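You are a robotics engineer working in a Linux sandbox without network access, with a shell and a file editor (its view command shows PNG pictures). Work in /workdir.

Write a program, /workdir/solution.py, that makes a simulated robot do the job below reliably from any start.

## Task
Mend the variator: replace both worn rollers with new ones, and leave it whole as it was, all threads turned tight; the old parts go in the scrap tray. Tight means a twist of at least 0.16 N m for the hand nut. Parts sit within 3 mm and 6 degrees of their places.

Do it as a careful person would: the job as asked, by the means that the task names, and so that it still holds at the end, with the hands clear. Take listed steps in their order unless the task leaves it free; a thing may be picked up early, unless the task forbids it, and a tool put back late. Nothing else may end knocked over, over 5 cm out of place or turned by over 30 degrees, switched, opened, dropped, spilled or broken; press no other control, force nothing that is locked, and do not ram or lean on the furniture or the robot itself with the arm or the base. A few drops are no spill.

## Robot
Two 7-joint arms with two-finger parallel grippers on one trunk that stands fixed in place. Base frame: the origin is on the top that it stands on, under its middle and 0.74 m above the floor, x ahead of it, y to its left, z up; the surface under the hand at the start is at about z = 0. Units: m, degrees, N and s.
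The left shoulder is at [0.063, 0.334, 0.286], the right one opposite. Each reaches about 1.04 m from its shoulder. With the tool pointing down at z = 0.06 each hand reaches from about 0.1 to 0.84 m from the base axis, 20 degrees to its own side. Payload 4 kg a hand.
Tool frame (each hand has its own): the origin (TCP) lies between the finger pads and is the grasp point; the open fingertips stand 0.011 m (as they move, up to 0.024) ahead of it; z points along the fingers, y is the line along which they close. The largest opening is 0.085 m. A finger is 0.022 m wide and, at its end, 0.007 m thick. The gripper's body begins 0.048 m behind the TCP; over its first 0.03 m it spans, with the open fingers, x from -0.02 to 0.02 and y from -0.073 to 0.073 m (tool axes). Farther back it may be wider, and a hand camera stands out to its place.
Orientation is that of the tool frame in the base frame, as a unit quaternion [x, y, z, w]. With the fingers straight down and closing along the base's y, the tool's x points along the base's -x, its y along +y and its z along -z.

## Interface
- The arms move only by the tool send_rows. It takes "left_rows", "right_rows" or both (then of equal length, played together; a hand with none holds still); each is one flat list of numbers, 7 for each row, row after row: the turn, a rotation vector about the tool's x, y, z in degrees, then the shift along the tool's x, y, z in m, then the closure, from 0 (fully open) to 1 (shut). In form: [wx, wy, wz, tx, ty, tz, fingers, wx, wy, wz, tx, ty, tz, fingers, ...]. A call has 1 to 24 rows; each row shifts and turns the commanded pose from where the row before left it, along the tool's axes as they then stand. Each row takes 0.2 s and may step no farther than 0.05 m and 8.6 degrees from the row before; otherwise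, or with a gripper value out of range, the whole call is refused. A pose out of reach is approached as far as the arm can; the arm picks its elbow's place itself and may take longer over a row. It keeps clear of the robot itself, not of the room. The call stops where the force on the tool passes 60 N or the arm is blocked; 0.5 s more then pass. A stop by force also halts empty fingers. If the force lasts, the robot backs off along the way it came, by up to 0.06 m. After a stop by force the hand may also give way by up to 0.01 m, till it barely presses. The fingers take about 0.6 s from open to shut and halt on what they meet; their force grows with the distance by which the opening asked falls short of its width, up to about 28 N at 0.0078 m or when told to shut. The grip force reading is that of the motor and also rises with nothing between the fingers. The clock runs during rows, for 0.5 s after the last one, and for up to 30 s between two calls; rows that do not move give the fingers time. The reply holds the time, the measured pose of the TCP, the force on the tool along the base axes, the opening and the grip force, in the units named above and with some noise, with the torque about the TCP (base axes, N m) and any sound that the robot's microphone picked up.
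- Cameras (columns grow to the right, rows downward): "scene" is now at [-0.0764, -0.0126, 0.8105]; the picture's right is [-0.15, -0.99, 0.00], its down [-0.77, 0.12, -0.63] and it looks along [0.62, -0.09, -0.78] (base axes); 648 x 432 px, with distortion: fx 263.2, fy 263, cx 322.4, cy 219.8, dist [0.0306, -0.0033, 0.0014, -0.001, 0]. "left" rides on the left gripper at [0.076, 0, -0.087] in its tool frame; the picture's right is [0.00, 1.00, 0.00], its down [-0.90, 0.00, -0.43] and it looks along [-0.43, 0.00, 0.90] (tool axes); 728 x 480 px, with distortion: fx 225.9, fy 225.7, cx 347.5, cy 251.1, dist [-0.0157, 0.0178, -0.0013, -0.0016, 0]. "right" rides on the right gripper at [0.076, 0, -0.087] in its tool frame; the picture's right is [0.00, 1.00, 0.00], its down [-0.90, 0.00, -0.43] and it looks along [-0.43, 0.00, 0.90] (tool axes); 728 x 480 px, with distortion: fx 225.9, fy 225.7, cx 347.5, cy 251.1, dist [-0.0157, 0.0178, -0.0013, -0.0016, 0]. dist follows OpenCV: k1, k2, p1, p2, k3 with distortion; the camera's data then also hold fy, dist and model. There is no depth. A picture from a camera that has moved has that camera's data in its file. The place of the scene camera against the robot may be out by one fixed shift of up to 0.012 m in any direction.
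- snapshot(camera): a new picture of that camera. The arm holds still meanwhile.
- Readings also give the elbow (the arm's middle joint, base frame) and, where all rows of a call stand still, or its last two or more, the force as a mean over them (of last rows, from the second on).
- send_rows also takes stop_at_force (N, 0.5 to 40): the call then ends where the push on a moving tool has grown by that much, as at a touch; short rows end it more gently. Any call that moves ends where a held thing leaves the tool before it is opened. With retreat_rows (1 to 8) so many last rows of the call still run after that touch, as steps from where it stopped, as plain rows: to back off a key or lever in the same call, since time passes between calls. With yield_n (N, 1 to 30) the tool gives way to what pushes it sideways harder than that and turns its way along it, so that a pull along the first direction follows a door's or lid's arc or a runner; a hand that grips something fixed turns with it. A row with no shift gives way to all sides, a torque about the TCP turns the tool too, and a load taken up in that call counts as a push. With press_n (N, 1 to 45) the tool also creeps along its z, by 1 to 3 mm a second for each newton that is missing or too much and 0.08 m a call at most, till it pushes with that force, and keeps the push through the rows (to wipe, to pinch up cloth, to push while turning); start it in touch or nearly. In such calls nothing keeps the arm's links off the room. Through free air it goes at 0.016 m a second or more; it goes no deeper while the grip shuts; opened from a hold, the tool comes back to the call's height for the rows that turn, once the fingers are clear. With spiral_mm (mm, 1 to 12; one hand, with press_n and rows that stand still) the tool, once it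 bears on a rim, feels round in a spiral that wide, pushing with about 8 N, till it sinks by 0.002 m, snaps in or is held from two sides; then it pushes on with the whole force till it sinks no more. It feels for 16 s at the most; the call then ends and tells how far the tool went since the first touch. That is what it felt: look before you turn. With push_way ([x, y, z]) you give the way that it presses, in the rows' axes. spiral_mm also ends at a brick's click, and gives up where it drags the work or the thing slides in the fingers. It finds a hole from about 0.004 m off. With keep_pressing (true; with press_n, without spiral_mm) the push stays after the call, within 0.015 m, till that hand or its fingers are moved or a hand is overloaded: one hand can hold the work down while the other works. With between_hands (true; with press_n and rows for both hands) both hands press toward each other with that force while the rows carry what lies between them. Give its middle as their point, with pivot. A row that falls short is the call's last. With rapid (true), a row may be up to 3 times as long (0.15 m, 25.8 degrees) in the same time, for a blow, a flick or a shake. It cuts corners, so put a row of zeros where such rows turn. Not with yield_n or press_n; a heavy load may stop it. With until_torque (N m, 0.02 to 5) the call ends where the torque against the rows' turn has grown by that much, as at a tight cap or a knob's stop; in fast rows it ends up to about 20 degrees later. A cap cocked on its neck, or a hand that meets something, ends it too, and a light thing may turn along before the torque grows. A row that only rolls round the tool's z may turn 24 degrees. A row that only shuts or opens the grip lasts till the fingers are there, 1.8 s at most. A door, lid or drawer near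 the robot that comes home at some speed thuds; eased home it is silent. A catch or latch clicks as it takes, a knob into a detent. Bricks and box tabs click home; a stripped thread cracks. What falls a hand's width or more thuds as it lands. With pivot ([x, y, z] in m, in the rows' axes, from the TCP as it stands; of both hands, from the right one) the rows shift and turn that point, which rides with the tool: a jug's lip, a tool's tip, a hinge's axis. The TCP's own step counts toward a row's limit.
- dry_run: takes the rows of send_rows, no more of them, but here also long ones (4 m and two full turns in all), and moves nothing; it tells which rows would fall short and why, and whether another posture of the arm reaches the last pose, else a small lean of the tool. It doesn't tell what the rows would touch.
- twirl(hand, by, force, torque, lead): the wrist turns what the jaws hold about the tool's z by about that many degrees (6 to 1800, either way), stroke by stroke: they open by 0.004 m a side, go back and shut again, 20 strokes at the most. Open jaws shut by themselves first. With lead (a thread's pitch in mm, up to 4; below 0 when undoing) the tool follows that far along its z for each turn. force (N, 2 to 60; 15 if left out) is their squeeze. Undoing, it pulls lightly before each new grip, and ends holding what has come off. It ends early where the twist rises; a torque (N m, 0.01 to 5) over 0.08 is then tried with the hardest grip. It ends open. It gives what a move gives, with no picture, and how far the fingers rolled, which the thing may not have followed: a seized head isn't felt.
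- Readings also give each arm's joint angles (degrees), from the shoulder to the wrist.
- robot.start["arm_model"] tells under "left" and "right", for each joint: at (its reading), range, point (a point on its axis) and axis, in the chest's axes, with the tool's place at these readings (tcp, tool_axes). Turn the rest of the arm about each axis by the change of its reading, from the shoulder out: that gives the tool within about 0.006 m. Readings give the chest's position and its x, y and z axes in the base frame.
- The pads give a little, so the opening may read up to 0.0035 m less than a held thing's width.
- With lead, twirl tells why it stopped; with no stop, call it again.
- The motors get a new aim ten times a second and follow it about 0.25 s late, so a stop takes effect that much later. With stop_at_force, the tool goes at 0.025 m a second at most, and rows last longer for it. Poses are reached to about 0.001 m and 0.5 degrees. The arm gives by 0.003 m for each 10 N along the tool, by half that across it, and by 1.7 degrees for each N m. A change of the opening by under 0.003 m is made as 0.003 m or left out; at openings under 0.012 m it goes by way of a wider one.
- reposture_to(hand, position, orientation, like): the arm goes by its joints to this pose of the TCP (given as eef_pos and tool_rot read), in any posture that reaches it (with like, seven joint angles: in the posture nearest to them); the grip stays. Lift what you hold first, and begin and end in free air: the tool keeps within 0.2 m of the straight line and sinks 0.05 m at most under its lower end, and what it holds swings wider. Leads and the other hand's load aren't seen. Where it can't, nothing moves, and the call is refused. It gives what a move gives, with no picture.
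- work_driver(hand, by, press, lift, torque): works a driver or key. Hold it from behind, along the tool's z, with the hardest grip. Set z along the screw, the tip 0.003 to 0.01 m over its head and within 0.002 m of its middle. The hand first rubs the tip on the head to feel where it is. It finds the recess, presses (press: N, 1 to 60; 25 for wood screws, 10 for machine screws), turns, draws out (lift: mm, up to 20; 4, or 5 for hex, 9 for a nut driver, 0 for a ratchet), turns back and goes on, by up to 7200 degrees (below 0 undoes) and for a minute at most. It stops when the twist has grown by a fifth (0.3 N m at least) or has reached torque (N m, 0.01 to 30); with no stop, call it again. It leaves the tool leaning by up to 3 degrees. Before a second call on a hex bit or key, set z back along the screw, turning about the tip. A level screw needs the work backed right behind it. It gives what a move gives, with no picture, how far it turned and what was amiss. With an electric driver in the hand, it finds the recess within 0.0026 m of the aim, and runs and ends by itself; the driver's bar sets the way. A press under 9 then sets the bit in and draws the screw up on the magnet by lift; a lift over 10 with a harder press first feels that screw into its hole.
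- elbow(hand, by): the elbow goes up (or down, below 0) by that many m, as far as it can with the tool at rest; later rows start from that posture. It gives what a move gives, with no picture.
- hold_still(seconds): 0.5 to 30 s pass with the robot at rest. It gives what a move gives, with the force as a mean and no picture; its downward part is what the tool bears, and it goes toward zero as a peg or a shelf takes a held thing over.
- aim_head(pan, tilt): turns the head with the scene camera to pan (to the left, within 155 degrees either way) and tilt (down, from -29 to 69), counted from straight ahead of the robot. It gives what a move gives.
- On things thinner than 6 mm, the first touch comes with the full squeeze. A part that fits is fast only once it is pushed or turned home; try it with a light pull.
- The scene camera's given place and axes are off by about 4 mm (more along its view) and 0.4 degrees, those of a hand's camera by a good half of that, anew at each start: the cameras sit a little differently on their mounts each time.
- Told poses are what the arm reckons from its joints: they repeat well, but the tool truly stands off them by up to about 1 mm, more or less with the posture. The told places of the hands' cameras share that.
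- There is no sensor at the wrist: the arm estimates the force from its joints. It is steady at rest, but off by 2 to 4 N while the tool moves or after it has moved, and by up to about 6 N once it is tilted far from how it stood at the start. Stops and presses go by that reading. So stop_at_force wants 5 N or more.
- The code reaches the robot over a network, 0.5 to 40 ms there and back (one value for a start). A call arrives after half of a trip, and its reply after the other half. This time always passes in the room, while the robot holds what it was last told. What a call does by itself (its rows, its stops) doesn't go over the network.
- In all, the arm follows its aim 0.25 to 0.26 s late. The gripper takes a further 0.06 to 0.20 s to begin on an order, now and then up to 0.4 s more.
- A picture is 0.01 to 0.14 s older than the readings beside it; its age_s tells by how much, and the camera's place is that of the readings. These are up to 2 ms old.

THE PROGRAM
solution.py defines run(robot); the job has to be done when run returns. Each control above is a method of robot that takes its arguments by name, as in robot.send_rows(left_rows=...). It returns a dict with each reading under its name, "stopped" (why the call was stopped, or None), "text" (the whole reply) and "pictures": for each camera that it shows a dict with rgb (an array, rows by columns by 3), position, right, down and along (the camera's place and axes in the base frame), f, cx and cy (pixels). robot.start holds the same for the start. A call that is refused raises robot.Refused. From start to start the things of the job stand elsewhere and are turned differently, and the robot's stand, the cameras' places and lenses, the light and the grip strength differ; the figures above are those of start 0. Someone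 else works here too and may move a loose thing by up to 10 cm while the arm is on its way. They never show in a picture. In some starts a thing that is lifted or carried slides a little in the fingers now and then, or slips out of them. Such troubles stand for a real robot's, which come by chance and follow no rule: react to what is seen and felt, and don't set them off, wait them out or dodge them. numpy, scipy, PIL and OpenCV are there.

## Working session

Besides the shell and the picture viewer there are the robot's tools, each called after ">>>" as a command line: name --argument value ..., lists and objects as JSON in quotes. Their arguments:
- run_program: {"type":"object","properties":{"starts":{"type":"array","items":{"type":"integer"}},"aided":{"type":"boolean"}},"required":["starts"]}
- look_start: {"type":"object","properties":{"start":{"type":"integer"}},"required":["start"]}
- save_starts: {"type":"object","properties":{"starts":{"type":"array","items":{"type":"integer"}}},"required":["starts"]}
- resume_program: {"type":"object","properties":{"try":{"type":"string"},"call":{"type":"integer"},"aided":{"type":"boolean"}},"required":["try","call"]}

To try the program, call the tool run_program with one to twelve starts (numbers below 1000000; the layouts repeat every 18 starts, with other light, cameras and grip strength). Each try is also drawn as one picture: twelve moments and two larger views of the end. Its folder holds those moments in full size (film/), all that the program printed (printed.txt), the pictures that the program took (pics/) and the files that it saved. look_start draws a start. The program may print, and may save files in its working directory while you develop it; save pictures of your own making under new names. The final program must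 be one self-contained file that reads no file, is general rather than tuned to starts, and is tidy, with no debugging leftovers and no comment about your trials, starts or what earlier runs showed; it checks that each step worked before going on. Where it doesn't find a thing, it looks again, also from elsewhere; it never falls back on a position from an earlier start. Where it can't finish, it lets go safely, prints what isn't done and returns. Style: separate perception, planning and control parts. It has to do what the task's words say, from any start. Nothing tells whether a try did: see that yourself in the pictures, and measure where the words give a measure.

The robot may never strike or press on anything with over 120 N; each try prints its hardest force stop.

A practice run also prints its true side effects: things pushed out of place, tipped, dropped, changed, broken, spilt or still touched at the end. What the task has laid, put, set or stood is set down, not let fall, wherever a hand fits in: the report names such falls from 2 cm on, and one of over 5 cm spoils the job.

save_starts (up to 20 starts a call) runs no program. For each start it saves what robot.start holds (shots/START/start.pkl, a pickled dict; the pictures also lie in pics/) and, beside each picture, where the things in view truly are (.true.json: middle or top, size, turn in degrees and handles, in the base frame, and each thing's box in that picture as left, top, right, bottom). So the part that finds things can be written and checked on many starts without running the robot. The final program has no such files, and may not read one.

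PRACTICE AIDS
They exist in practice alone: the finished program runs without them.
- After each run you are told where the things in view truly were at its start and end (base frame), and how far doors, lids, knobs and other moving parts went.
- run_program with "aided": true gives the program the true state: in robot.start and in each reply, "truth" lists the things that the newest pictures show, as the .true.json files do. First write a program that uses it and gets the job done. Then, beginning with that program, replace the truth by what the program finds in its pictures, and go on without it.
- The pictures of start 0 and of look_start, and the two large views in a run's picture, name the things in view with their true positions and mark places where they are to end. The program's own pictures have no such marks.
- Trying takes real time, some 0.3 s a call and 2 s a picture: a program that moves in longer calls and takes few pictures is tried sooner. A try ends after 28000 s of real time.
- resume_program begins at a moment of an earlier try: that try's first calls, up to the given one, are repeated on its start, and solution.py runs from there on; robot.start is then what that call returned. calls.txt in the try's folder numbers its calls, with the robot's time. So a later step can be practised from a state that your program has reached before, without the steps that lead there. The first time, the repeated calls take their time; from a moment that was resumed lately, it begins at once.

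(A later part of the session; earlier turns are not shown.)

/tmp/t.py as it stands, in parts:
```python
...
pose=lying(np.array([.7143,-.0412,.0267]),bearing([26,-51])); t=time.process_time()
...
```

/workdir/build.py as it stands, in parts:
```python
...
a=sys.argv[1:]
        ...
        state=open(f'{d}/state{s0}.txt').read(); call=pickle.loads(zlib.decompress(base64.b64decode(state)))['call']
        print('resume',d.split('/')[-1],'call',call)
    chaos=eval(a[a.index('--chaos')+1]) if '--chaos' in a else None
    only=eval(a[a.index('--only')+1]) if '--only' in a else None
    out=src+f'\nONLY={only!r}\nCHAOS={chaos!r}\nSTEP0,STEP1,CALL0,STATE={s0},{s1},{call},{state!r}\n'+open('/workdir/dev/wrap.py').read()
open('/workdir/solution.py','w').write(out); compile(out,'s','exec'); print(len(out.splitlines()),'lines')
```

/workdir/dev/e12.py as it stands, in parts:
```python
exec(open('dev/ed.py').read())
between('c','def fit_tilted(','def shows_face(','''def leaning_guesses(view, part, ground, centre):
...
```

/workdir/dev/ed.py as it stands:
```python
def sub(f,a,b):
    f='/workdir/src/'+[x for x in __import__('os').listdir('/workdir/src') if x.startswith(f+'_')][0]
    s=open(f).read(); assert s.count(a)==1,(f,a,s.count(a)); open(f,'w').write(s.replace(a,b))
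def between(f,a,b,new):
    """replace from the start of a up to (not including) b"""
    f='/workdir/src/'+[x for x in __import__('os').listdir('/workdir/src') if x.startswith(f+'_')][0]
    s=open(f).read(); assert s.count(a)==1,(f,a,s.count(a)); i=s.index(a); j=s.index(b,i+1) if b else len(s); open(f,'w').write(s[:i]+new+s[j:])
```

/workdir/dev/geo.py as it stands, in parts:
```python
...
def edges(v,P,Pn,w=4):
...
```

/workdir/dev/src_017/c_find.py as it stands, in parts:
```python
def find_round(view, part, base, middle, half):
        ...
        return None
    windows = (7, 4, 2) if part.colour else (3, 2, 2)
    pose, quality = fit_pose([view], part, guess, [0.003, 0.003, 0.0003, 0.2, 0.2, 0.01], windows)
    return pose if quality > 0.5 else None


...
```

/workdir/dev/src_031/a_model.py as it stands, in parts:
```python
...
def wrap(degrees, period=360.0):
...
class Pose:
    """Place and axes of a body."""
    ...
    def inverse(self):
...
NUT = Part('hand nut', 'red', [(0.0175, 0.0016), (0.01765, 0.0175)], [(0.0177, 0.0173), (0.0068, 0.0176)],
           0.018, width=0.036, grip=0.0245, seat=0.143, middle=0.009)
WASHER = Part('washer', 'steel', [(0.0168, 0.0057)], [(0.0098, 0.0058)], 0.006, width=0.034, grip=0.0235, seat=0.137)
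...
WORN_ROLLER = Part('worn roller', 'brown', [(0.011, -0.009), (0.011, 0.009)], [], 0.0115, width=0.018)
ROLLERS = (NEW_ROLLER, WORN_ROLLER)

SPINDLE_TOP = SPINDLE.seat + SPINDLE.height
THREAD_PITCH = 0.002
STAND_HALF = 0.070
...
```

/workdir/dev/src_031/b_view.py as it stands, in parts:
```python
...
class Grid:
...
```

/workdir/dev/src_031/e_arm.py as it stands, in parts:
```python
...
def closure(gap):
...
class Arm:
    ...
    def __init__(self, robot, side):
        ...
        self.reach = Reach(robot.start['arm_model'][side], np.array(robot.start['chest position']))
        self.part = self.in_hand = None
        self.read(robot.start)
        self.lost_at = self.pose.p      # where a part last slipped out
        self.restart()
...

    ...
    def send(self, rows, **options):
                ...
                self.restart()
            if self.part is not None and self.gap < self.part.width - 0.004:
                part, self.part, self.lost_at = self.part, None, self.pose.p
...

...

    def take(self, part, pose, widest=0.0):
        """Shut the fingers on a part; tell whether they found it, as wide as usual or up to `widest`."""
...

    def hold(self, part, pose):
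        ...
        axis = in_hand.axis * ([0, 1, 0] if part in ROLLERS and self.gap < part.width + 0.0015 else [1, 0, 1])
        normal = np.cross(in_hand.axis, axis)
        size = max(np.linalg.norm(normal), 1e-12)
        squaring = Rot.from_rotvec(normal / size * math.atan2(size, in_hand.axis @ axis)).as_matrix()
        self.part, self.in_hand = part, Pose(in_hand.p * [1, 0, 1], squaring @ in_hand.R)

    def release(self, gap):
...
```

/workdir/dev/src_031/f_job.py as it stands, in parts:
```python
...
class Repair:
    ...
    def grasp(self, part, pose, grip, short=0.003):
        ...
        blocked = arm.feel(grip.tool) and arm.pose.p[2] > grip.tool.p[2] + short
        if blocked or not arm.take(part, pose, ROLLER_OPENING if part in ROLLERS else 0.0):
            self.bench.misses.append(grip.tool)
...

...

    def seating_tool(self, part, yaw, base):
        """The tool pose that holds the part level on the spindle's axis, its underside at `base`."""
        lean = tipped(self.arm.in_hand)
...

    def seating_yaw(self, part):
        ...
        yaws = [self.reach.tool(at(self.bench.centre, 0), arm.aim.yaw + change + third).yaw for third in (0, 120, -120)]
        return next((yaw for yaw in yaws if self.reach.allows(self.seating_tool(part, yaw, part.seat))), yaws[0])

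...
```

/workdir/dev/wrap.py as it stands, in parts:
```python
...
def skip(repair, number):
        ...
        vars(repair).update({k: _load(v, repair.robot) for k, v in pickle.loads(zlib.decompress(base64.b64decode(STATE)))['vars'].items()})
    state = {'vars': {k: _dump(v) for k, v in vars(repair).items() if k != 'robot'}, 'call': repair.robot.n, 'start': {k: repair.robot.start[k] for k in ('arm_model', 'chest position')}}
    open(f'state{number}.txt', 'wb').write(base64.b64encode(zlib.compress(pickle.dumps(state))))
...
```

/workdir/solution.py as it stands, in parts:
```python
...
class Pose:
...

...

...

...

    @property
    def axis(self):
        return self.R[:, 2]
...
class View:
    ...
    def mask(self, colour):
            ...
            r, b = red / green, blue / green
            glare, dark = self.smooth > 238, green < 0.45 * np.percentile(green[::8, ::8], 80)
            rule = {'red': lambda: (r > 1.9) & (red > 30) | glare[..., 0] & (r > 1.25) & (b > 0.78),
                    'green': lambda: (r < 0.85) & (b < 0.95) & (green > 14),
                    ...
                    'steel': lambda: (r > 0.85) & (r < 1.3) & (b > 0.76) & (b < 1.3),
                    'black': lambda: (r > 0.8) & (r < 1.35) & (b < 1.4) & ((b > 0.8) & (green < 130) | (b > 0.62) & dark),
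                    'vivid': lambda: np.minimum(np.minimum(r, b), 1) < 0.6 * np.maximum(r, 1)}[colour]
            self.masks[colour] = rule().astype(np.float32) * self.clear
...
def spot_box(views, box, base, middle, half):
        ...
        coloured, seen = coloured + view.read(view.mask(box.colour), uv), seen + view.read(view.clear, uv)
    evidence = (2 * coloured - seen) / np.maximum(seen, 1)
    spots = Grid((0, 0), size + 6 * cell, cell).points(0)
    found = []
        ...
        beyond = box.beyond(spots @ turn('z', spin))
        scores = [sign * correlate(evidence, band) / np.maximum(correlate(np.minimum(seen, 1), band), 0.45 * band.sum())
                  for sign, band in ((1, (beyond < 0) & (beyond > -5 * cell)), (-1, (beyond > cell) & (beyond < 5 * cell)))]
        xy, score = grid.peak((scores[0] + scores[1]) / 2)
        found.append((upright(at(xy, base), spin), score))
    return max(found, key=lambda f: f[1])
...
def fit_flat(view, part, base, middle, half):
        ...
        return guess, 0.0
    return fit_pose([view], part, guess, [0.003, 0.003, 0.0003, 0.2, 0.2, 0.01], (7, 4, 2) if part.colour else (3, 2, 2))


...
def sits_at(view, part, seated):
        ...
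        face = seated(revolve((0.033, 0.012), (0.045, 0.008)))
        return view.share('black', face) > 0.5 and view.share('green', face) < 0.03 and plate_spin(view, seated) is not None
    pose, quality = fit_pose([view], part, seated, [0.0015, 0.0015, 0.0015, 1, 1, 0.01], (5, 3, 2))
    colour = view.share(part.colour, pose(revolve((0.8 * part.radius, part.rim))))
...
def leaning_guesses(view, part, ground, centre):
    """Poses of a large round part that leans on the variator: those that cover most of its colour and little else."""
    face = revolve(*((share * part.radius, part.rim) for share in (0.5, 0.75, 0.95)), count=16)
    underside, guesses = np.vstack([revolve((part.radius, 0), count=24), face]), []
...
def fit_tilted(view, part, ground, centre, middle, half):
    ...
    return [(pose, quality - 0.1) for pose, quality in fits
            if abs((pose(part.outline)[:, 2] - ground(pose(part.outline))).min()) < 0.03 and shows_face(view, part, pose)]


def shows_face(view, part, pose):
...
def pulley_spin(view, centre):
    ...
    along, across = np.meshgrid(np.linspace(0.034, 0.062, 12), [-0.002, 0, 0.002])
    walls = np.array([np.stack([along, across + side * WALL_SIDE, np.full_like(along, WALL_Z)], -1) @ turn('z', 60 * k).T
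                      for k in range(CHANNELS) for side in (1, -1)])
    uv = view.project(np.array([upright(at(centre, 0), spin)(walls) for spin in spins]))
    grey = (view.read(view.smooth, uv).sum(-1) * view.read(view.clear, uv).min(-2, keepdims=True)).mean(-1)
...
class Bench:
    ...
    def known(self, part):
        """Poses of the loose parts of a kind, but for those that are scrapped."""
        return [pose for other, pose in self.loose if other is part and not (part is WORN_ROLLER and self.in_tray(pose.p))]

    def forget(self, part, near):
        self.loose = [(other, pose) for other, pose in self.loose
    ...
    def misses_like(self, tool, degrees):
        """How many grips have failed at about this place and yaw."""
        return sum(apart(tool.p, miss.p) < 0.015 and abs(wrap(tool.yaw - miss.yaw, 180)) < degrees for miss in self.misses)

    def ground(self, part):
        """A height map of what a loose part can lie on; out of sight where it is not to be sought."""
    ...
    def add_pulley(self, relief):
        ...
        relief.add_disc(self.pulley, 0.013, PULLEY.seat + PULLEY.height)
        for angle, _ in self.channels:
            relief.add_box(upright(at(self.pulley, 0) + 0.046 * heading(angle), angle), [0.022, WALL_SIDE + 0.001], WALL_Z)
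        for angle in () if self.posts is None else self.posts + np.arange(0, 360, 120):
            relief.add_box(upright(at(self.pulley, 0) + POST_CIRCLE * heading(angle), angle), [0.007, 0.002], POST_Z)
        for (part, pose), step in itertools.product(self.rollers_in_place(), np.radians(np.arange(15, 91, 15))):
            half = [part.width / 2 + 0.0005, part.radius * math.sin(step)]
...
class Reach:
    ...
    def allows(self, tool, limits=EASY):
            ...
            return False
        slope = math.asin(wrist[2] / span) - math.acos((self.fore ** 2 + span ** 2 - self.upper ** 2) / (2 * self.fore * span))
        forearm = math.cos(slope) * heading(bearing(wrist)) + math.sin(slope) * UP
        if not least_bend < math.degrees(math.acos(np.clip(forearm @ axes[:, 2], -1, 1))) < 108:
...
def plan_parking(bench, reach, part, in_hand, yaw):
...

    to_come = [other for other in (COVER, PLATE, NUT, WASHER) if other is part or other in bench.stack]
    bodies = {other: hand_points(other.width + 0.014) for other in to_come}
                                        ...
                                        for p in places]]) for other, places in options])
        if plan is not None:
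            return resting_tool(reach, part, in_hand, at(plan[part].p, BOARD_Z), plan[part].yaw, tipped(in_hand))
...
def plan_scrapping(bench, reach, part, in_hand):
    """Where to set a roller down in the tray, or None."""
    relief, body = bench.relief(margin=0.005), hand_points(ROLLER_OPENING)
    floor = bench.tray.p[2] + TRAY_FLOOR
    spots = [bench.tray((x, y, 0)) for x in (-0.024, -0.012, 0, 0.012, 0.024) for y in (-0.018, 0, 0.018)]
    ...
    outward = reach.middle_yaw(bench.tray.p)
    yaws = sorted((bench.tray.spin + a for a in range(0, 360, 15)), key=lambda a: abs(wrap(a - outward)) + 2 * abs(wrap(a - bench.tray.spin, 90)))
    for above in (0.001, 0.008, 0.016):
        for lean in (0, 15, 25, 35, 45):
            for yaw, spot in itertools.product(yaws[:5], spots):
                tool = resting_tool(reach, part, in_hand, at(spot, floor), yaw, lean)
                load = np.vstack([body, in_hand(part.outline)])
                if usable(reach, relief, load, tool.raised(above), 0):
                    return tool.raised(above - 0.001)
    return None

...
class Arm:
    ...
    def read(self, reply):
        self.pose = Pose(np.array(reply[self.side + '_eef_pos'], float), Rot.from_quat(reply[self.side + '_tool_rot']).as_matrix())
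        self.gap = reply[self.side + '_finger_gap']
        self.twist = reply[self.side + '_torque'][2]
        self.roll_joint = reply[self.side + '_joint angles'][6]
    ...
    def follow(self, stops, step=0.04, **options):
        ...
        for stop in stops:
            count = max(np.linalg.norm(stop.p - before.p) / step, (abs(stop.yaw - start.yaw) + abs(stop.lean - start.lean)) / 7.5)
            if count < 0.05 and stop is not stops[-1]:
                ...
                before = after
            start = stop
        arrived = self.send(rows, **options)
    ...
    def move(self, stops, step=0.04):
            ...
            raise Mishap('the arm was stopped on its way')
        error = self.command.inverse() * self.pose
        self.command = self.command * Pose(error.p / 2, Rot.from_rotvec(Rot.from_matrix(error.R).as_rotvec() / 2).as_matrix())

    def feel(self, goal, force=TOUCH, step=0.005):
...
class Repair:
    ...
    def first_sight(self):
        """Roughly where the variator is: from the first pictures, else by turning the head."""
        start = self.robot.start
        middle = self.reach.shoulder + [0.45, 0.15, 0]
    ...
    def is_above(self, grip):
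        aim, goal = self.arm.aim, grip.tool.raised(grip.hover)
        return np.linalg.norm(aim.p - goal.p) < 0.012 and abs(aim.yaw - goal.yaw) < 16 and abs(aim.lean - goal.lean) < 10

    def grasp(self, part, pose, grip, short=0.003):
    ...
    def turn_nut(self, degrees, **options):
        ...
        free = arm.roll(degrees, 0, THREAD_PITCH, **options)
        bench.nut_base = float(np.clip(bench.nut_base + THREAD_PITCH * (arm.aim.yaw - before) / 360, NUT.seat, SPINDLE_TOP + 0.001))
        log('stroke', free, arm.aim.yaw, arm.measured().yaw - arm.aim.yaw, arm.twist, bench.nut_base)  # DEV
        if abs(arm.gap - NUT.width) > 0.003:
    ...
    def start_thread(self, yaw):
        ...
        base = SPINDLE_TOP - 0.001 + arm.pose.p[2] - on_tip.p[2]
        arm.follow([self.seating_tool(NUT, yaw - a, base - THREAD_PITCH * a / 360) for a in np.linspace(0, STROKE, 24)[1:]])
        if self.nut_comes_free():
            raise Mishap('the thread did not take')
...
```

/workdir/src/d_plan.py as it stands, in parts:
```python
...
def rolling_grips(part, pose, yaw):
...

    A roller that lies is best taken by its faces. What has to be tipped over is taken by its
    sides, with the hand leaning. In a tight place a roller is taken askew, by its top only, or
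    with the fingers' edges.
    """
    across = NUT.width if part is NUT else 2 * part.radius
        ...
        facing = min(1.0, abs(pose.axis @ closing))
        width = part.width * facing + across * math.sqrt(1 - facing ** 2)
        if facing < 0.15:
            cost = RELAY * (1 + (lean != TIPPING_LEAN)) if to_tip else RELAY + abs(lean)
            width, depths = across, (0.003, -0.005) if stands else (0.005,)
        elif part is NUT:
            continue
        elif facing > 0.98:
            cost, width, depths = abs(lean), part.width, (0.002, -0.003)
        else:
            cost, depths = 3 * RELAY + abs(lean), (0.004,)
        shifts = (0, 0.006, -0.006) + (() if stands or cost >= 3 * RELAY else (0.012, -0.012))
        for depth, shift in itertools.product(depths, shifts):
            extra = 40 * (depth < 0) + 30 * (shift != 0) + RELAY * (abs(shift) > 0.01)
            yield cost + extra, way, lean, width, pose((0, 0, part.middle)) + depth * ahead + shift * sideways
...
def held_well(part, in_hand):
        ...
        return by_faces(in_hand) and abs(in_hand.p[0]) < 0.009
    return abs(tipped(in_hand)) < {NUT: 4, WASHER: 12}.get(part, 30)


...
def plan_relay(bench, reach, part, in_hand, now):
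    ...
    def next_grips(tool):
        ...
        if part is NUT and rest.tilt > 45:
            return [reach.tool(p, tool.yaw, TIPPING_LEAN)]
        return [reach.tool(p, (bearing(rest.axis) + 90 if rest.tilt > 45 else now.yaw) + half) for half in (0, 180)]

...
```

View /workdir/v.png

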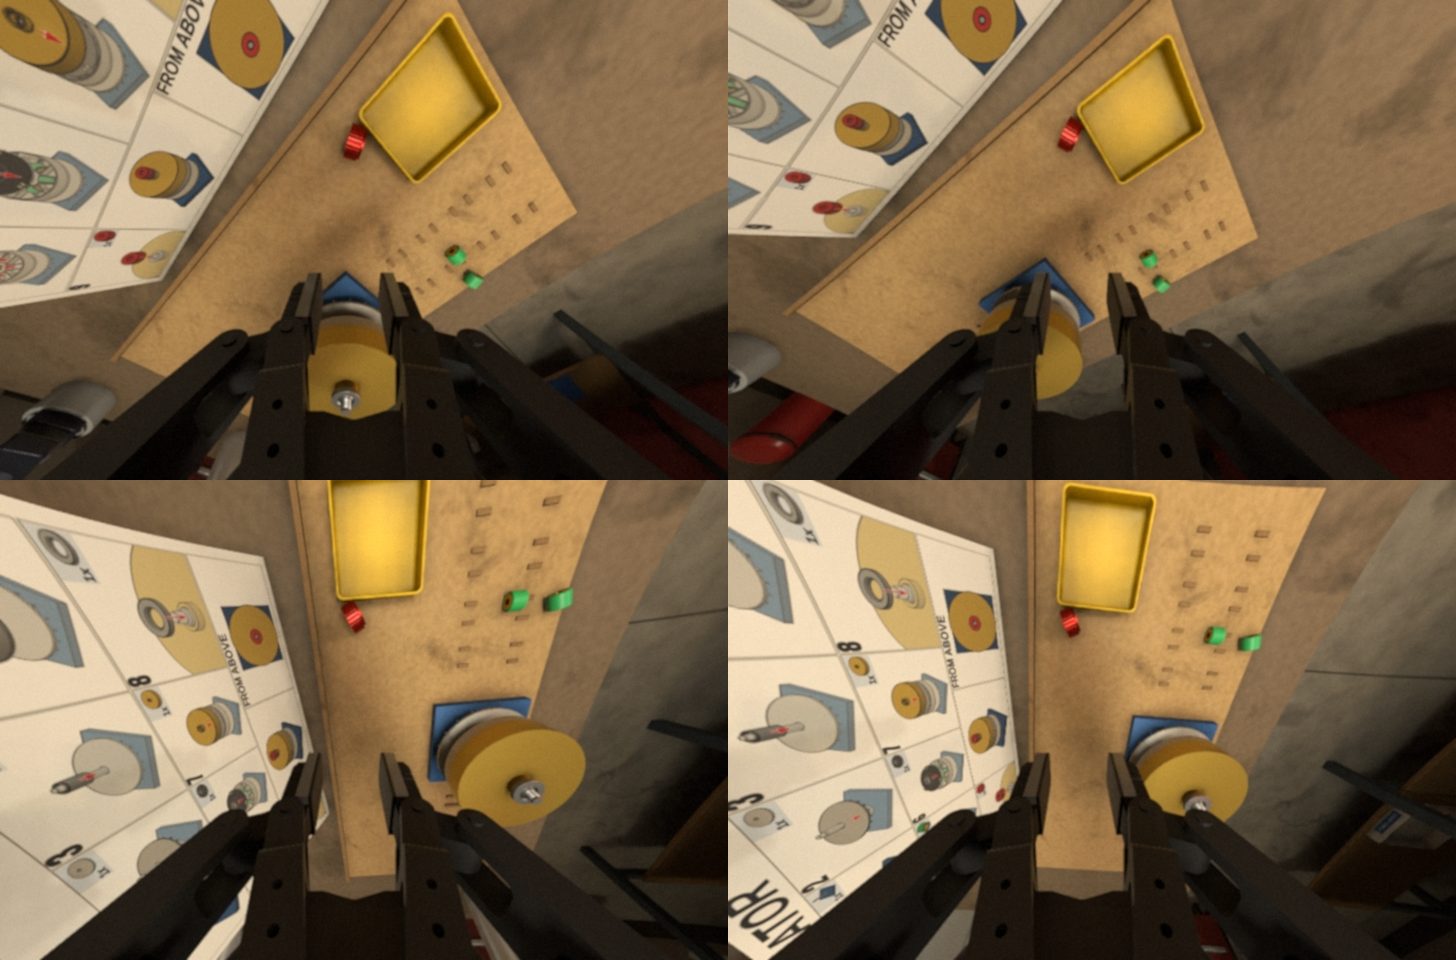

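```bash
cd /workdir && python - <<'E'
exec(open('dev/ed.py').read())
sub('a','''ROLLERS = (NEW_ROLLER, WORN_ROLLER)
''','''ROLLERS = (NEW_ROLLER, WORN_ROLLER)
ROLLING = ROLLERS + (NUT,)
FACE_TO_FACE = 0.018        # the length of these three
''')
sub('d','''    A roller that lies is best taken by its faces. What has to be tipped over is taken by its
    sides, with the hand leaning. In a tight place a roller is taken askew, by its top only, or
    with the fingers' edges.
''','''    A roller that lies is best taken by its faces. What has to be tipped over is taken by its
    sides, with the hand leaning. In a tight place a part is taken in any way: askew, by its
    top only, or with the fingers' edges.
''')
sub('d','''        width = part.width * facing + across * math.sqrt(1 - facing ** 2)
''','''        width = FACE_TO_FACE * facing + across * math.sqrt(1 - facing ** 2)
''')
sub('d','''        elif part is NUT:
            continue
        elif facing > 0.98:
            cost, width, depths = abs(lean), part.width, (0.002, -0.003)
        else:
            cost, depths = 3 * RELAY + abs(lean), (0.004,)
''','''        elif facing > 0.98:
            cost, width, depths = 2.5 * RELAY * to_tip + abs(lean), FACE_TO_FACE, (0.002, -0.003)
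        elif part is NUT:
            continue
        else:
            cost, depths = 3 * RELAY + abs(lean), (0.004,)
''')
sub('d','''    return abs(tipped(in_hand)) < {NUT: 4, WASHER: 12}.get(part, 30)
''','''    return not by_faces(in_hand) and abs(tipped(in_hand)) < {NUT: 4, WASHER: 12}.get(part, 30)
''')
sub('d','''            return [reach.tool(p, tool.yaw, TIPPING_LEAN)]
''','''            return [reach.tool(p, tool.yaw + 90 * by_faces(in_hand), TIPPING_LEAN)]
''')
sub('e','''        self.part = self.in_hand = None
''','''        self.part = self.in_hand = None
        self.least_gap = 0.0            # fingers that shut further have lost the part
''')
sub('e','''self.gap < self.part.width - 0.004:''','''self.gap < self.least_gap:''')
between('e','    def take(self','        normal = np.cross','''    def take(self, part, pose, any_way=False):
        """Shut the fingers on a part; tell whether they found it, the usual way or in any way that it may lie."""
        self.set_fingers(0)
        least, most = (FACE_TO_FACE, max(part.width, 0.029)) if any_way else (part.width, part.width)
        if not least - 0.0028 < self.gap < most + 0.0028:
            return False
        self.hold(part, pose)
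        return True

    def hold(self, part, pose):
        """Note a part as held; the fingers centre it and set its axis along or square to their closing line."""
        in_hand = self.pose.inverse() * pose
        axis = in_hand.axis * ([0, 1, 0] if self.gap < FACE_TO_FACE + 0.0015 else [1, 0, 1])
''')
sub('e','''        self.part, self.in_hand = part, Pose(in_hand.p * [1, 0, 1], squaring @ in_hand.R)
''','''        middle = in_hand((0, 0, part.middle)) * [1, 0, 1]
        self.part, self.in_hand = part, Pose(middle - part.middle * squaring @ in_hand.axis, squaring @ in_hand.R)
        self.least_gap = min(self.gap, part.width) - 0.004
''')
sub('f','''arm.take(part, pose, ROLLER_OPENING if part in ROLLERS else 0.0)''','''arm.take(part, pose, any_way=part in ROLLING)''')
E
sed -n '/def take/,/def release/p' src/e_arm.py; sed -i 's/^v=views.*//; s/^show.*//' /tmp/t.py; python /tmp/t.py | tail -1; python build.py dev --from 030_start9 10 --only 10,
```

```text
    def take(self, part, pose, any_way=False):
        """Shut the fingers on a part; tell whether they found it, the usual way or in any way that it may lie."""
        self.set_fingers(0)
        least, most = (FACE_TO_FACE, max(part.width, 0.029)) if any_way else (part.width, part.width)
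        if not least - 0.0028 < self.gap < most + 0.0028:
            return False
        self.hold(part, pose)
        return True

    def hold(self, part, pose):
        """Note a part as held; the fingers centre it and set its axis along or square to their closing line."""
        in_hand = self.pose.inverse() * pose
        axis = in_hand.axis * ([0, 1, 0] if self.gap < FACE_TO_FACE + 0.0015 else [1, 0, 1])
        normal = np.cross(in_hand.axis, axis)
        size = max(np.linalg.norm(normal), 1e-12)
        squaring = Rot.from_rotvec(normal / size * math.atan2(size, in_hand.axis @ axis)).as_matrix()
        middle = in_hand((0, 0, part.middle)) * [1, 0, 1]
        self.part, self.in_hand = part, Pose(middle - part.middle * squaring @ in_hand.axis, squaring @ in_hand.R)
        self.least_gap = min(self.gap, part.width) - 0.004

    def release(self, gap):
Grip(tool=Tool(p=array([ 0.71, -0.05,  0.05]), yaw=np.float64(-152.98733465206146), lean=0), opening=0.032, cost=np.float64(383.1493667326031), hover=0.045) 0.020806108000000045
resume 030_start9 call 60
2312 lines
```

>>> resume_program --try "030_start9" --call 60 --aided true

```text
start 9: the program ran to its end; ended at 331 s after 89 calls; force stops 0; side effects: none; picture: runs/032_start9/film.png
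truly, at the start (base frame, m): fan pulley middle [0.52, -0.23, 0.053], turned 0.0 degrees; sliding pulley middle [0.52, -0.23, 0.089], turned 0.0 degrees; variator roller middle [0.719, -0.249, 0.02], turned 180.0 degrees; variator roller middle [0.714, -0.302, 0.02], turned 110.0 degrees; dust cover middle [0.52, -0.23, 0.116], turned 0.0 degrees; clamp washer middle [0.52, -0.23, 0.14], turned 0.0 degrees; hand nut middle [0.52, -0.23, 0.152], turned 0.0 degrees; scrap top [0.79, -0.08, 0.013], turned 0.0 degrees; variator stand middle [0.52, -0.23, 0.082], turned 0.0 degrees; variator leaflet middle [0.576, 0.137, 0.133], turned 4.0 degrees
truly, at the end (base frame, m): fan pulley middle [0.52, -0.231, 0.053], turned 0.0 degrees; sliding pulley middle [0.52, -0.231, 0.089], turned 0.0 degrees; variator roller middle [0.718, -0.25, 0.02], turned 180.0 degrees; variator roller middle [0.714, -0.303, 0.02], turned 110.0 degrees; dust cover middle [0.519, -0.231, 0.116], turned 0.0 degrees; clamp washer middle [0.519, -0.231, 0.14], turned 0.0 degrees; hand nut middle [0.52, -0.231, 0.152], turned -127.0 degrees; scrap top [0.79, -0.081, 0.013], turned 0.0 degrees; variator stand middle [0.52, -0.231, 0.082], turned 0.0 degrees; variator board middle [0.52, -0.156, 0.011], turned 0.0 degrees; scrap tray middle [0.79, -0.081, 0.024], turned 0.0 degrees; variator leaflet middle [0.576, 0.137, 0.133], turned 4.0 degrees
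Trying again: the hand nut met no thread and seems to be upside down.
The variator is mended.
```

```bash
cd /workdir && grep -v "^ *T \|snap" runs/032_start9/log.txt | cut -c1-150 | grep "pick\|lay\|!!!\|nut touch\|tighten"; sed -n 116,124p runs/031_start9/log.txt | cut -c1-160; python - <<'E'
exec(open('/workdir/dev/t1.py').read())
import base64,zlib,os
# a state for resuming after the last drop: the same as at step 10 but with the nut's place unknown
print(state('031_start9',10).call)
E
```

```text
    pick hand nut <[630.1, -93.9, 9.0] ax[0.0, 0.0] sp15.3> G(T<[630.1, -93.9, 33.5] y-90.0 l0.0> cost=0)
    pick hand nut <[629.9, -94.7, 6.3] ax[-0.8, -2.6] sp1.3> G(T<[629.9, -94.7, 30.8] y-90.0 l0.0> cost=0)
    nut touch False [0.2, -0.0, -5.9]
!!! Trying again: the hand nut met no thread and seems to be upside down.
    lay hand nut T<[631.1, -93.7, 35.3] y-90.0 l0.9>
    pick hand nut <[629.3, -94.3, 9.0] ax[0.0, 0.0] sp1.1> G(T<[621.7, -89.9, 35.2] y-30.0 l-27.0> cost=103)
    pick hand nut <[629.3, -93.4, 8.9] ax[-0.0, 0.0] sp-0.0> G(T<[621.7, -89.0, 35.2] y-30.0 l-27.0> cost=103)
    lay hand nut T<[636.8, -130.7, 40.4] y-60.0 l50.0>
    pick hand nut <[624.7, -110.5, 26.6] ax[28.6, -49.7] sp-60.1> G(T<[625.3, -111.5, 42.1] y-60.1 l-27.0> cost=100)
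    pick hand nut <[644.2, -127.6, 26.5] ax[-27.7, 50.1] sp-72.1> G(T<[636.1, -112.8, 41.9] y-61.1 l-27.0> cost=100)
    lay hand nut T<[641.9, -123.7, 32.8] y-61.1 l50.0>
    pick hand nut <[635.3, -112.0, 9.0] ax[0.0, 0.0] sp119.4> G(T<[635.3, -112.0, 33.5] y-90.0 l0.0> cost=0)
    pick hand nut <[636.4, -114.5, 9.0] ax[-0.0, 0.0] sp0.0> G(T<[636.4, -114.5, 33.5] y-90.0 l0.0> cost=0)
    nut touch True [0.6, 0.2, -0.4]
    tighten [0.6268 0.2909 0.4898] [0.1915 0.1648 0.1158]
    tighten [0.76 0.3604 0.4548] [0.1844 0.06164 0.1976]
!!! The variator is mended.
66 144.2 send 5 stop_=6.0 [628.4, -95.5, 33.1] y-90.0 g50.4 F[1.2, 0.3, 1.6] Tz-0.16 j-20,56  
67 145.6 send 1  [628.5, -94.6, 32.8] y-89.9 g36.0 F[0.6, -0.6, 1.9] Tz-0.2 j-20,56  
68 149.9 send 17  [569.0, -169.9, 191.7] y-45.0 g0.0 F[-0.8, 0.3, 1.7] Tz-0.01 j-34,101  INJECTED drop of hand nut 0.080 off heard: thud
!!! Trying again: the hand nut slipped out of the fingers.
69 151.0 send 1  [569.0, -169.9, 191.7] y-45.0 g32.0 F[-0.8, 0.3, 1.6] Tz0.0 j-34,101  
70 151.9 send 2  [568.8, -169.9, 211.5] y-45.0 g32.0 F[-0.1, -0.8, 1.0] Tz-0.24 j-35,101  
71 153.0 send 3  [622.8, -223.7, 212.8] y-45.4 g32.0 F[0.2, -0.7, 2.3] Tz-0.16 j-33,109  
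72 snap 
      T hand nut [719, -48, 27] yaw -153.0 tilt 90
62
```

```bash
cd /workdir && python - <<'E'
s=open('build.py').read()
s=s.replace("        print('resume'","        if '--at' in a: call=int(a[a.index('--at')+1])\n        print('resume'")
open('build.py','w').write(s)
s=open('dev/wrap.py').read()
s=s.replace("    state = {'vars'","""        if CALL0 != pickle.loads(zlib.decompress(base64.b64decode(STATE)))['call']:
            arm = repair.arm; arm.read(repair.robot.start); arm.restart(); arm.part = None; arm.closure = closure(arm.gap); arm.lost_at = arm.pose.p
        if not hasattr(repair.arm, 'least_gap'): repair.arm.least_gap = 0.01
    state = {'vars'""")
open('dev/wrap.py','w').write(s)
E
python build.py dev --from 031_start9 10 --at 71 --only 10,
```

```text
resume 031_start9 call 71
2315 lines
```

>>> resume_program --try "031_start9" --call 71 --aided true

```text
start 9: the program ran to its end; ended at 318 s after 75 calls; force stops 0; side effects: none; picture: runs/033_start9/film.png
truly, at the start (base frame, m): fan pulley middle [0.52, -0.23, 0.053], turned 0.0 degrees; sliding pulley middle [0.52, -0.23, 0.089], turned 0.0 degrees; variator roller middle [0.719, -0.249, 0.02], turned 180.0 degrees; variator roller middle [0.714, -0.302, 0.02], turned 110.0 degrees; dust cover middle [0.52, -0.23, 0.116], turned 0.0 degrees; clamp washer middle [0.52, -0.23, 0.14], turned 0.0 degrees; hand nut middle [0.52, -0.23, 0.152], turned 0.0 degrees; scrap top [0.79, -0.08, 0.013], turned 0.0 degrees; variator stand middle [0.52, -0.23, 0.082], turned 0.0 degrees; variator leaflet middle [0.576, 0.137, 0.133], turned 4.0 degrees
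truly, at the end (base frame, m): fan pulley middle [0.52, -0.231, 0.053], turned 0.0 degrees; sliding pulley middle [0.52, -0.231, 0.089], turned 0.0 degrees; variator roller middle [0.719, -0.25, 0.02], turned 180.0 degrees; variator roller middle [0.714, -0.303, 0.02], turned 110.0 degrees; dust cover middle [0.52, -0.231, 0.116], turned 0.0 degrees; clamp washer middle [0.52, -0.231, 0.14], turned 0.0 degrees; hand nut middle [0.52, -0.231, 0.152], turned -43.0 degrees; scrap top [0.792, -0.081, 0.013], turned -1.0 degrees; variator stand middle [0.52, -0.231, 0.082], turned 0.0 degrees; variator board middle [0.52, -0.156, 0.011], turned 0.0 degrees; scrap tray middle [0.792, -0.081, 0.024], turned -1.0 degrees; variator leaflet middle [0.576, 0.137, 0.133], turned 4.0 degrees
The variator is mended.
```

```bash
cd /workdir && grep -v "snap" runs/033_start9/log.txt | cut -c1-150 | grep "pick\|lay\|!!!\|nut touch\|tighten\|T hand" | head -30; awk 'length>120' src/*.py | grep -v "# DEV" | wc -l; awk 'length>120 && !/# DEV/ {print FILENAME":"FNR": "length}' src/*.py | tr '\n' ' '
```

```text
    pick hand nut <[629.0, -94.3, 9.0] ax[0.0, -0.0] sp-1.3> G(T<[629.0, -94.3, 33.5] y-90.0 l0.0> cost=0)
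    pick hand nut <[723.9, -57.3, 26.7] ax[-26.3, 50.9] sp113.0> G(T<[709.1, -54.8, 48.4] y-152.7 l0.0> cost=383)
    pick hand nut <[721.9, -57.3, 26.6] ax[-25.5, 51.3] sp116.9> G(T<[707.1, -54.6, 48.6] y-153.6 l0.0> cost=380)
    lay hand nut T<[682.4, -75.9, 48.7] y-93.6 l0.0>
    pick hand nut <[692.4, -64.1, 26.6] ax[-57.2, 3.5] sp176.5> G(T<[675.5, -63.1, 42.1] y-3.5 l-27.0> cost=105)
      T hand nut [683, -62, 27] yaw -93.0 tilt 90
    pick hand nut <[692.7, -63.5, 26.5] ax[-57.3, 1.9] sp-5.2> G(T<[675.8, -63.0, 41.9] y-1.9 l-27.0> cost=100)
    lay hand nut T<[676.7, -77.4, 33.1] y-91.9 l50.0>
    pick hand nut <[676.8, -63.3, 9.0] ax[0.0, 0.0] sp88.0> G(T<[676.8, -63.3, 33.5] y-90.0 l0.0> cost=0)
      T hand nut [677, -65, 18] yaw -125.0 tilt 0
    pick hand nut <[677.2, -67.2, 9.1] ax[-0.0, 0.0] sp-0.0> G(T<[677.2, -67.2, 33.6] y-90.0 l0.0> cost=0)
      T hand nut [517, -231, 178] yaw -42.0 tilt 1
    nut touch True [0.9, 0.2, -0.9]
    tighten [0.5213 0.3378 0.2515] [-0.004949 0.1639 0.04102]
    tighten [0.4218 0.3372 0.2131] [0.03855 0.1001 0.04628]
      T hand nut [520, -231, 152] yaw -43.0 tilt 0
!!! The variator is mended.
20
src/b_view.py:83: 122 src/b_view.py:165: 124 src/c_find.py:8: 121 src/c_find.py:21: 124 src/c_find.py:223: 122 src/c_find.py:263: 121 src/d_plan.py:51: 123 src/d_plan.py:77: 123 src/d_plan.py:123: 123 src/d_plan.py:220: 127 src/d_plan.py:399: 123 src/d_plan.py:406: 125 src/d_plan.py:461: 146 src/e_arm.py:34: 131 src/e_arm.py:85: 130 src/e_arm.py:93: 125 src/e_arm.py:107: 126 src/f_job.py:255: 121 src/f_job.py:366: 132 src/f_job.py:616: 124 
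```

```bash
cd /workdir && cp -r src dev/src_033 && python - <<'E'
exec(open('dev/ed.py').read())
sub('b','''                    'black': lambda: (r > 0.8) & (r < 1.35) & (b < 1.4) & ((b > 0.8) & (green < 130) | (b > 0.62) & dark),
''','''                    'black': lambda: (r > 0.8) & (r < 1.35) & (b < 1.4) & (dark & (b > 0.62) | dim & (b > 0.8)),
''')
sub('b','''            glare, dark = self.smooth > 238, green < 0.45 * np.percentile(green[::8, ::8], 80)
''','''            glare, dim, dark = self.smooth > 238, green < 130, green < 0.45 * np.percentile(green[::8, ::8], 80)
''')
between('b','''        scores = [sign * correlate(evidence''','''        found.append((upright(at(xy, base), spin)''','''        inside, outside = (correlate(evidence, band) / np.maximum(correlate(visible, band), 0.45 * band.sum())
                           for band in ((beyond < 0) & (beyond > -5 * cell), (beyond > cell) & (beyond < 5 * cell)))
        xy, score = grid.peak((inside - outside) / 2)
''')
sub('b','''    evidence = (2 * coloured - seen) / np.maximum(seen, 1)
''','''    evidence, visible = (2 * coloured - seen) / np.maximum(seen, 1), np.minimum(seen, 1)
''')
sub('c','''    return fit_pose([view], part, guess, [0.003, 0.003, 0.0003, 0.2, 0.2, 0.01], (7, 4, 2) if part.colour else (3, 2, 2))
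''','''    windows = (7, 4, 2) if part.colour else (3, 2, 2)
    return fit_pose([view], part, guess, [0.003, 0.003, 0.0003, 0.2, 0.2, 0.01], windows)
''')
sub('c','''        return view.share('black', face) > 0.5 and view.share('green', face) < 0.03 and plate_spin(view, seated) is not None
''','''        return (view.share('black', face) > 0.5 and view.share('green', face) < 0.03
                and plate_spin(view, seated) is not None)
''')
sub('c','''    """Poses of a large round part that leans on the variator: those that cover most of its colour and little else."""
''','''    """Poses of a large round part that leans on the variator: those that cover its colour and little else."""
''')
sub('c','''            if abs((pose(part.outline)[:, 2] - ground(pose(part.outline))).min()) < 0.03 and shows_face(view, part, pose)]
''','''            if abs((pose(part.outline)[:, 2] - ground(pose(part.outline))).min()) < 0.03
            and shows_face(view, part, pose)]
''')
sub('c','''    walls = np.array([np.stack([along, across + side * WALL_SIDE, np.full_like(along, WALL_Z)], -1) @ turn('z', 60 * k).T
                      for k in range(CHANNELS) for side in (1, -1)])
''','''    sides = [np.stack([along, across + side * WALL_SIDE, np.full_like(along, WALL_Z)], -1) for side in (1, -1)]
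    walls = np.array([side @ turn('z', 60 * k).T for k in range(CHANNELS) for side in sides])
''')
sub('d','''        return [pose for other, pose in self.loose if other is part and not (part is WORN_ROLLER and self.in_tray(pose.p))]
''','''        return [pose for other, pose in self.loose
                if other is part and not (part is WORN_ROLLER and self.in_tray(pose.p))]
''')
sub('d','''        return sum(apart(tool.p, miss.p) < 0.015 and abs(wrap(tool.yaw - miss.yaw, 180)) < degrees for miss in self.misses)
''','''        return sum(apart(tool.p, miss.p) < 0.015 and abs(wrap(tool.yaw - miss.yaw, 180)) < degrees
                   for miss in self.misses)
''')
between('d','''        for angle, _ in self.channels:
            relief.add_box''','''        for (part, pose), step in itertools''','''        middle = at(self.pulley, 0)
        for angle, _ in self.channels:
            relief.add_box(upright(middle + 0.046 * heading(angle), angle), [0.022, WALL_SIDE + 0.001], WALL_Z)
        for angle in () if self.posts is None else self.posts + np.arange(0, 360, 120):
            relief.add_box(upright(middle + POST_CIRCLE * heading(angle), angle), [0.007, 0.002], POST_Z)
''')
sub('d','''        slope = math.asin(wrist[2] / span) - math.acos((self.fore ** 2 + span ** 2 - self.upper ** 2) / (2 * self.fore * span))
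''','''        crook = math.acos((self.fore ** 2 + span ** 2 - self.upper ** 2) / (2 * self.fore * span))
        slope = math.asin(wrist[2] / span) - crook
''')
between('d','''    to_come = [other for other in (COVER, PLATE''','''        if plan is not None:''','''    def within_reach(other, places):
        return places[[any(reach.allows(reach.tool(at(place, BOARD_Z + other.grip), yaw + a)) for a in (0, -90))
                       for place in places]]

    to_come = [other for other in (COVER, PLATE, NUT, WASHER) if other is part or other in bench.stack]
    bodies = {other: hand_points(other.width + 0.014) for other in to_come}
    demands = ((0.024, 0, to_come), (0.016, 0.3, to_come), (0.008, 0.4, to_come), (0.004, 0.5, [part]))
    for room, overhang, parts in demands:
        relief = bench.relief()
        for other, pose in bench.loose:
            if other in ROLLERS:
                relief.add_disc(pose.p, 0.015 + room, pose.p[2] + other.radius)
        tool_at.cache_clear()
        options = [(other, free_places(bench, relief, berth(other), cost, overhang * other.radius)) for other in parts]
        plan = arrange([(other, within_reach(other, places)) for other, places in options])
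''')
sub('d','''    yaws = sorted((bench.tray.spin + a for a in range(0, 360, 15)), key=lambda a: abs(wrap(a - outward)) + 2 * abs(wrap(a - bench.tray.spin, 90)))
    for above in (0.001, 0.008, 0.016):
        for lean in (0, 15, 25, 35, 45):
            for yaw, spot in itertools.product(yaws[:5], spots):
                tool = resting_tool(reach, part, in_hand, at(spot, floor), yaw, lean)
                load = np.vstack([body, in_hand(part.outline)])
                if usable(reach, relief, load, tool.raised(above), 0):
                    return tool.raised(above - 0.001)
''','''    yaws = sorted((bench.tray.spin + a for a in range(0, 360, 15)),
                  key=lambda yaw: abs(wrap(yaw - outward)) + 2 * abs(wrap(yaw - bench.tray.spin, 90)))
    for above, lean, yaw, spot in itertools.product((0.001, 0.008, 0.016), (0, 15, 25, 35, 45), yaws[:5], spots):
        tool = resting_tool(reach, part, in_hand, at(spot, floor), yaw, lean)
        if usable(reach, relief, body, tool.raised(above), 0):
            return tool.raised(above - 0.001)
''')
sub('d','''    relief, body = bench.relief(margin=0.005), hand_points(ROLLER_OPENING)
''','''    relief, body = bench.relief(margin=0.005), np.vstack([hand_points(ROLLER_OPENING), in_hand(part.outline)])
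''')
sub('e','''        self.pose = Pose(np.array(reply[self.side + '_eef_pos'], float), Rot.from_quat(reply[self.side + '_tool_rot']).as_matrix())
''','''        self.pose = Pose(np.array(reply[self.side + '_eef_pos'], float),
                         Rot.from_quat(reply[self.side + '_tool_rot']).as_matrix())
''')
between('e','''            count = max(np.linalg.norm(stop.p - before.p)''','''            start = stop''','''            swing = abs(stop.yaw - start.yaw) + abs(stop.lean - start.lean)
            count = max(np.linalg.norm(stop.p - before.p) / step, swing / 7.5)
            if count < 0.05 and stop is not stops[-1]:
                continue
            count = max(1, math.ceil(count))
            offset = start.pose.inverse() * before
            for k in range(1, count + 1):
                after = start.toward(stop, k / count).pose * offset.scaled(1 - k / count)
                rows.append(self.row(before, after))
                before = after
''')
sub('e','''        error = self.command.inverse() * self.pose
        self.command = self.command * Pose(error.p / 2, Rot.from_rotvec(Rot.from_matrix(error.R).as_rotvec() / 2).as_matrix())
''','''        self.command = self.command * (self.command.inverse() * self.pose).scaled(0.5)
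''')
sub('a','''    @property
    def axis(self):''','''    def scaled(self, share):
        """So much of this shift and turn."""
        return Pose(share * self.p, Rot.from_rotvec(share * Rot.from_matrix(self.R).as_rotvec()).as_matrix())

    @property
    def axis(self):''')
sub('f','''        return np.linalg.norm(aim.p - goal.p) < 0.012 and abs(aim.yaw - goal.yaw) < 16 and abs(aim.lean - goal.lean) < 10
''','''        return (np.linalg.norm(aim.p - goal.p) < 0.012
                and abs(aim.yaw - goal.yaw) < 16 and abs(aim.lean - goal.lean) < 10)
''')
sub('f','''        bench.nut_base = float(np.clip(bench.nut_base + THREAD_PITCH * (arm.aim.yaw - before) / 360, NUT.seat, SPINDLE_TOP + 0.001))
''','''        rise = THREAD_PITCH * (arm.aim.yaw - before) / 360
        bench.nut_base = float(np.clip(bench.nut_base + rise, NUT.seat, SPINDLE_TOP + 0.001))
''')
sub('f','''        arm.follow([self.seating_tool(NUT, yaw - a, base - THREAD_PITCH * a / 360) for a in np.linspace(0, STROKE, 24)[1:]])
''','''        angles = np.linspace(0, STROKE, 24)[1:]
        arm.follow([self.seating_tool(NUT, yaw - angle, base - THREAD_PITCH * angle / 360) for angle in angles])
''')
sub('f','''        """Roughly where the variator is: from the first pictures, else by turning the head."""
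''','''        """Where the hand is to look for the variator.

        That is where the first pictures show it, or the head after turning; else the middle of the arm's range.
        """
''')
E
python build.py final; awk 'length>120 {print FNR": "$0}' solution.py; python - <<'E'
import ast,re,collections
src=open('/workdir/solution.py').read(); t=ast.parse(src)
names=collections.Counter(re.findall(r'[A-Za-z_][A-Za-z_0-9]*',src))
for n in ast.walk(t):
    if isinstance(n,(ast.FunctionDef,ast.ClassDef)) and names[n.name]<2: print('unused',n.name)
for n in t.body:
    if isinstance(n,ast.Assign):
        for x in ast.walk(n.targets[0]):
            if isinstance(x,ast.Name) and names[x.id]<2: print('unused const',x.id)
# unused locals / args
for f in ast.walk(t):
    if isinstance(f,ast.FunctionDef):
        st={x.id for x in ast.walk(f) if isinstance(x,ast.Name) and isinstance(x.ctx,ast.Store)}|{a.arg for a in f.args.args}
        ld={x.id for x in ast.walk(f) if isinstance(x,ast.Name) and isinstance(x.ctx,ast.Load)}
        u=st-ld-{'_','self'}
        if u: print(f.name,'unused',u)
# undefined names
import builtins
defined={x.id for x in ast.walk(t) if isinstance(x,ast.Name) and isinstance(x.ctx,ast.Store)}|{n.name for n in ast.walk(t) if isinstance(n,(ast.FunctionDef,ast.ClassDef))}|{a.arg for a in ast.walk(t) if isinstance(a,ast.arg)}|{(a.asname or a.name) for a in ast.walk(t) if isinstance(a,ast.alias)}|set(dir(builtins))|{h.name for h in ast.walk(t) if isinstance(h,ast.ExceptHandler)}
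print('undefined',{x.id for x in ast.walk(t) if isinstance(x,ast.Name)}-defined)
attrs_st={x.attr for x in ast.walk(t) if isinstance(x,ast.Attribute) and isinstance(x.ctx,ast.Store)}
attrs_ld={x.attr for x in ast.walk(t) if isinstance(x,ast.Attribute) and isinstance(x.ctx,ast.Load)}
print('attrs never read',attrs_st-attrs_ld)
E
```

```text
2162 lines
unused __call__
unused __mul__
seating_tool unused {'part'}
undefined set()
attrs never read set()
```

```bash
cd /workdir && python - <<'E'
import re
s=open('src/f_job.py').read()
s=s.replace('def seating_tool(self, part, yaw, base)','def seating_tool(self, yaw, base)').replace('seating_tool(part, ','seating_tool(').replace('seating_tool(NUT, ','seating_tool(')
s=s.replace('"""The tool pose that holds the part level','"""The tool pose that has the held part level')
open('src/f_job.py','w').write(s)
E
grep -n "seating_tool" src/*.py | cut -c1-160; python build.py dev
```

```text
src/f_job.py:563:    def seating_tool(self, yaw, base):
src/f_job.py:576:        return next((yaw for yaw in yaws if self.reach.allows(self.seating_tool(yaw, part.seat))), yaws[0])
src/f_job.py:588:        self.go(self.seating_tool(self.seating_yaw(part), SPINDLE_TOP + 0.014))
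src/f_job.py:595:        arm.move([self.seating_tool(yaw, SPINDLE_TOP + 0.006)])
src/f_job.py:600:        seat = self.seating_tool(yaw, part.seat)
src/f_job.py:613:        on_tip = self.seating_tool(yaw, SPINDLE_TOP - 0.001)
src/f_job.py:622:        arm.follow([self.seating_tool(yaw - angle, base - THREAD_PITCH * angle / 360) for angle in angles])
2333 lines
```

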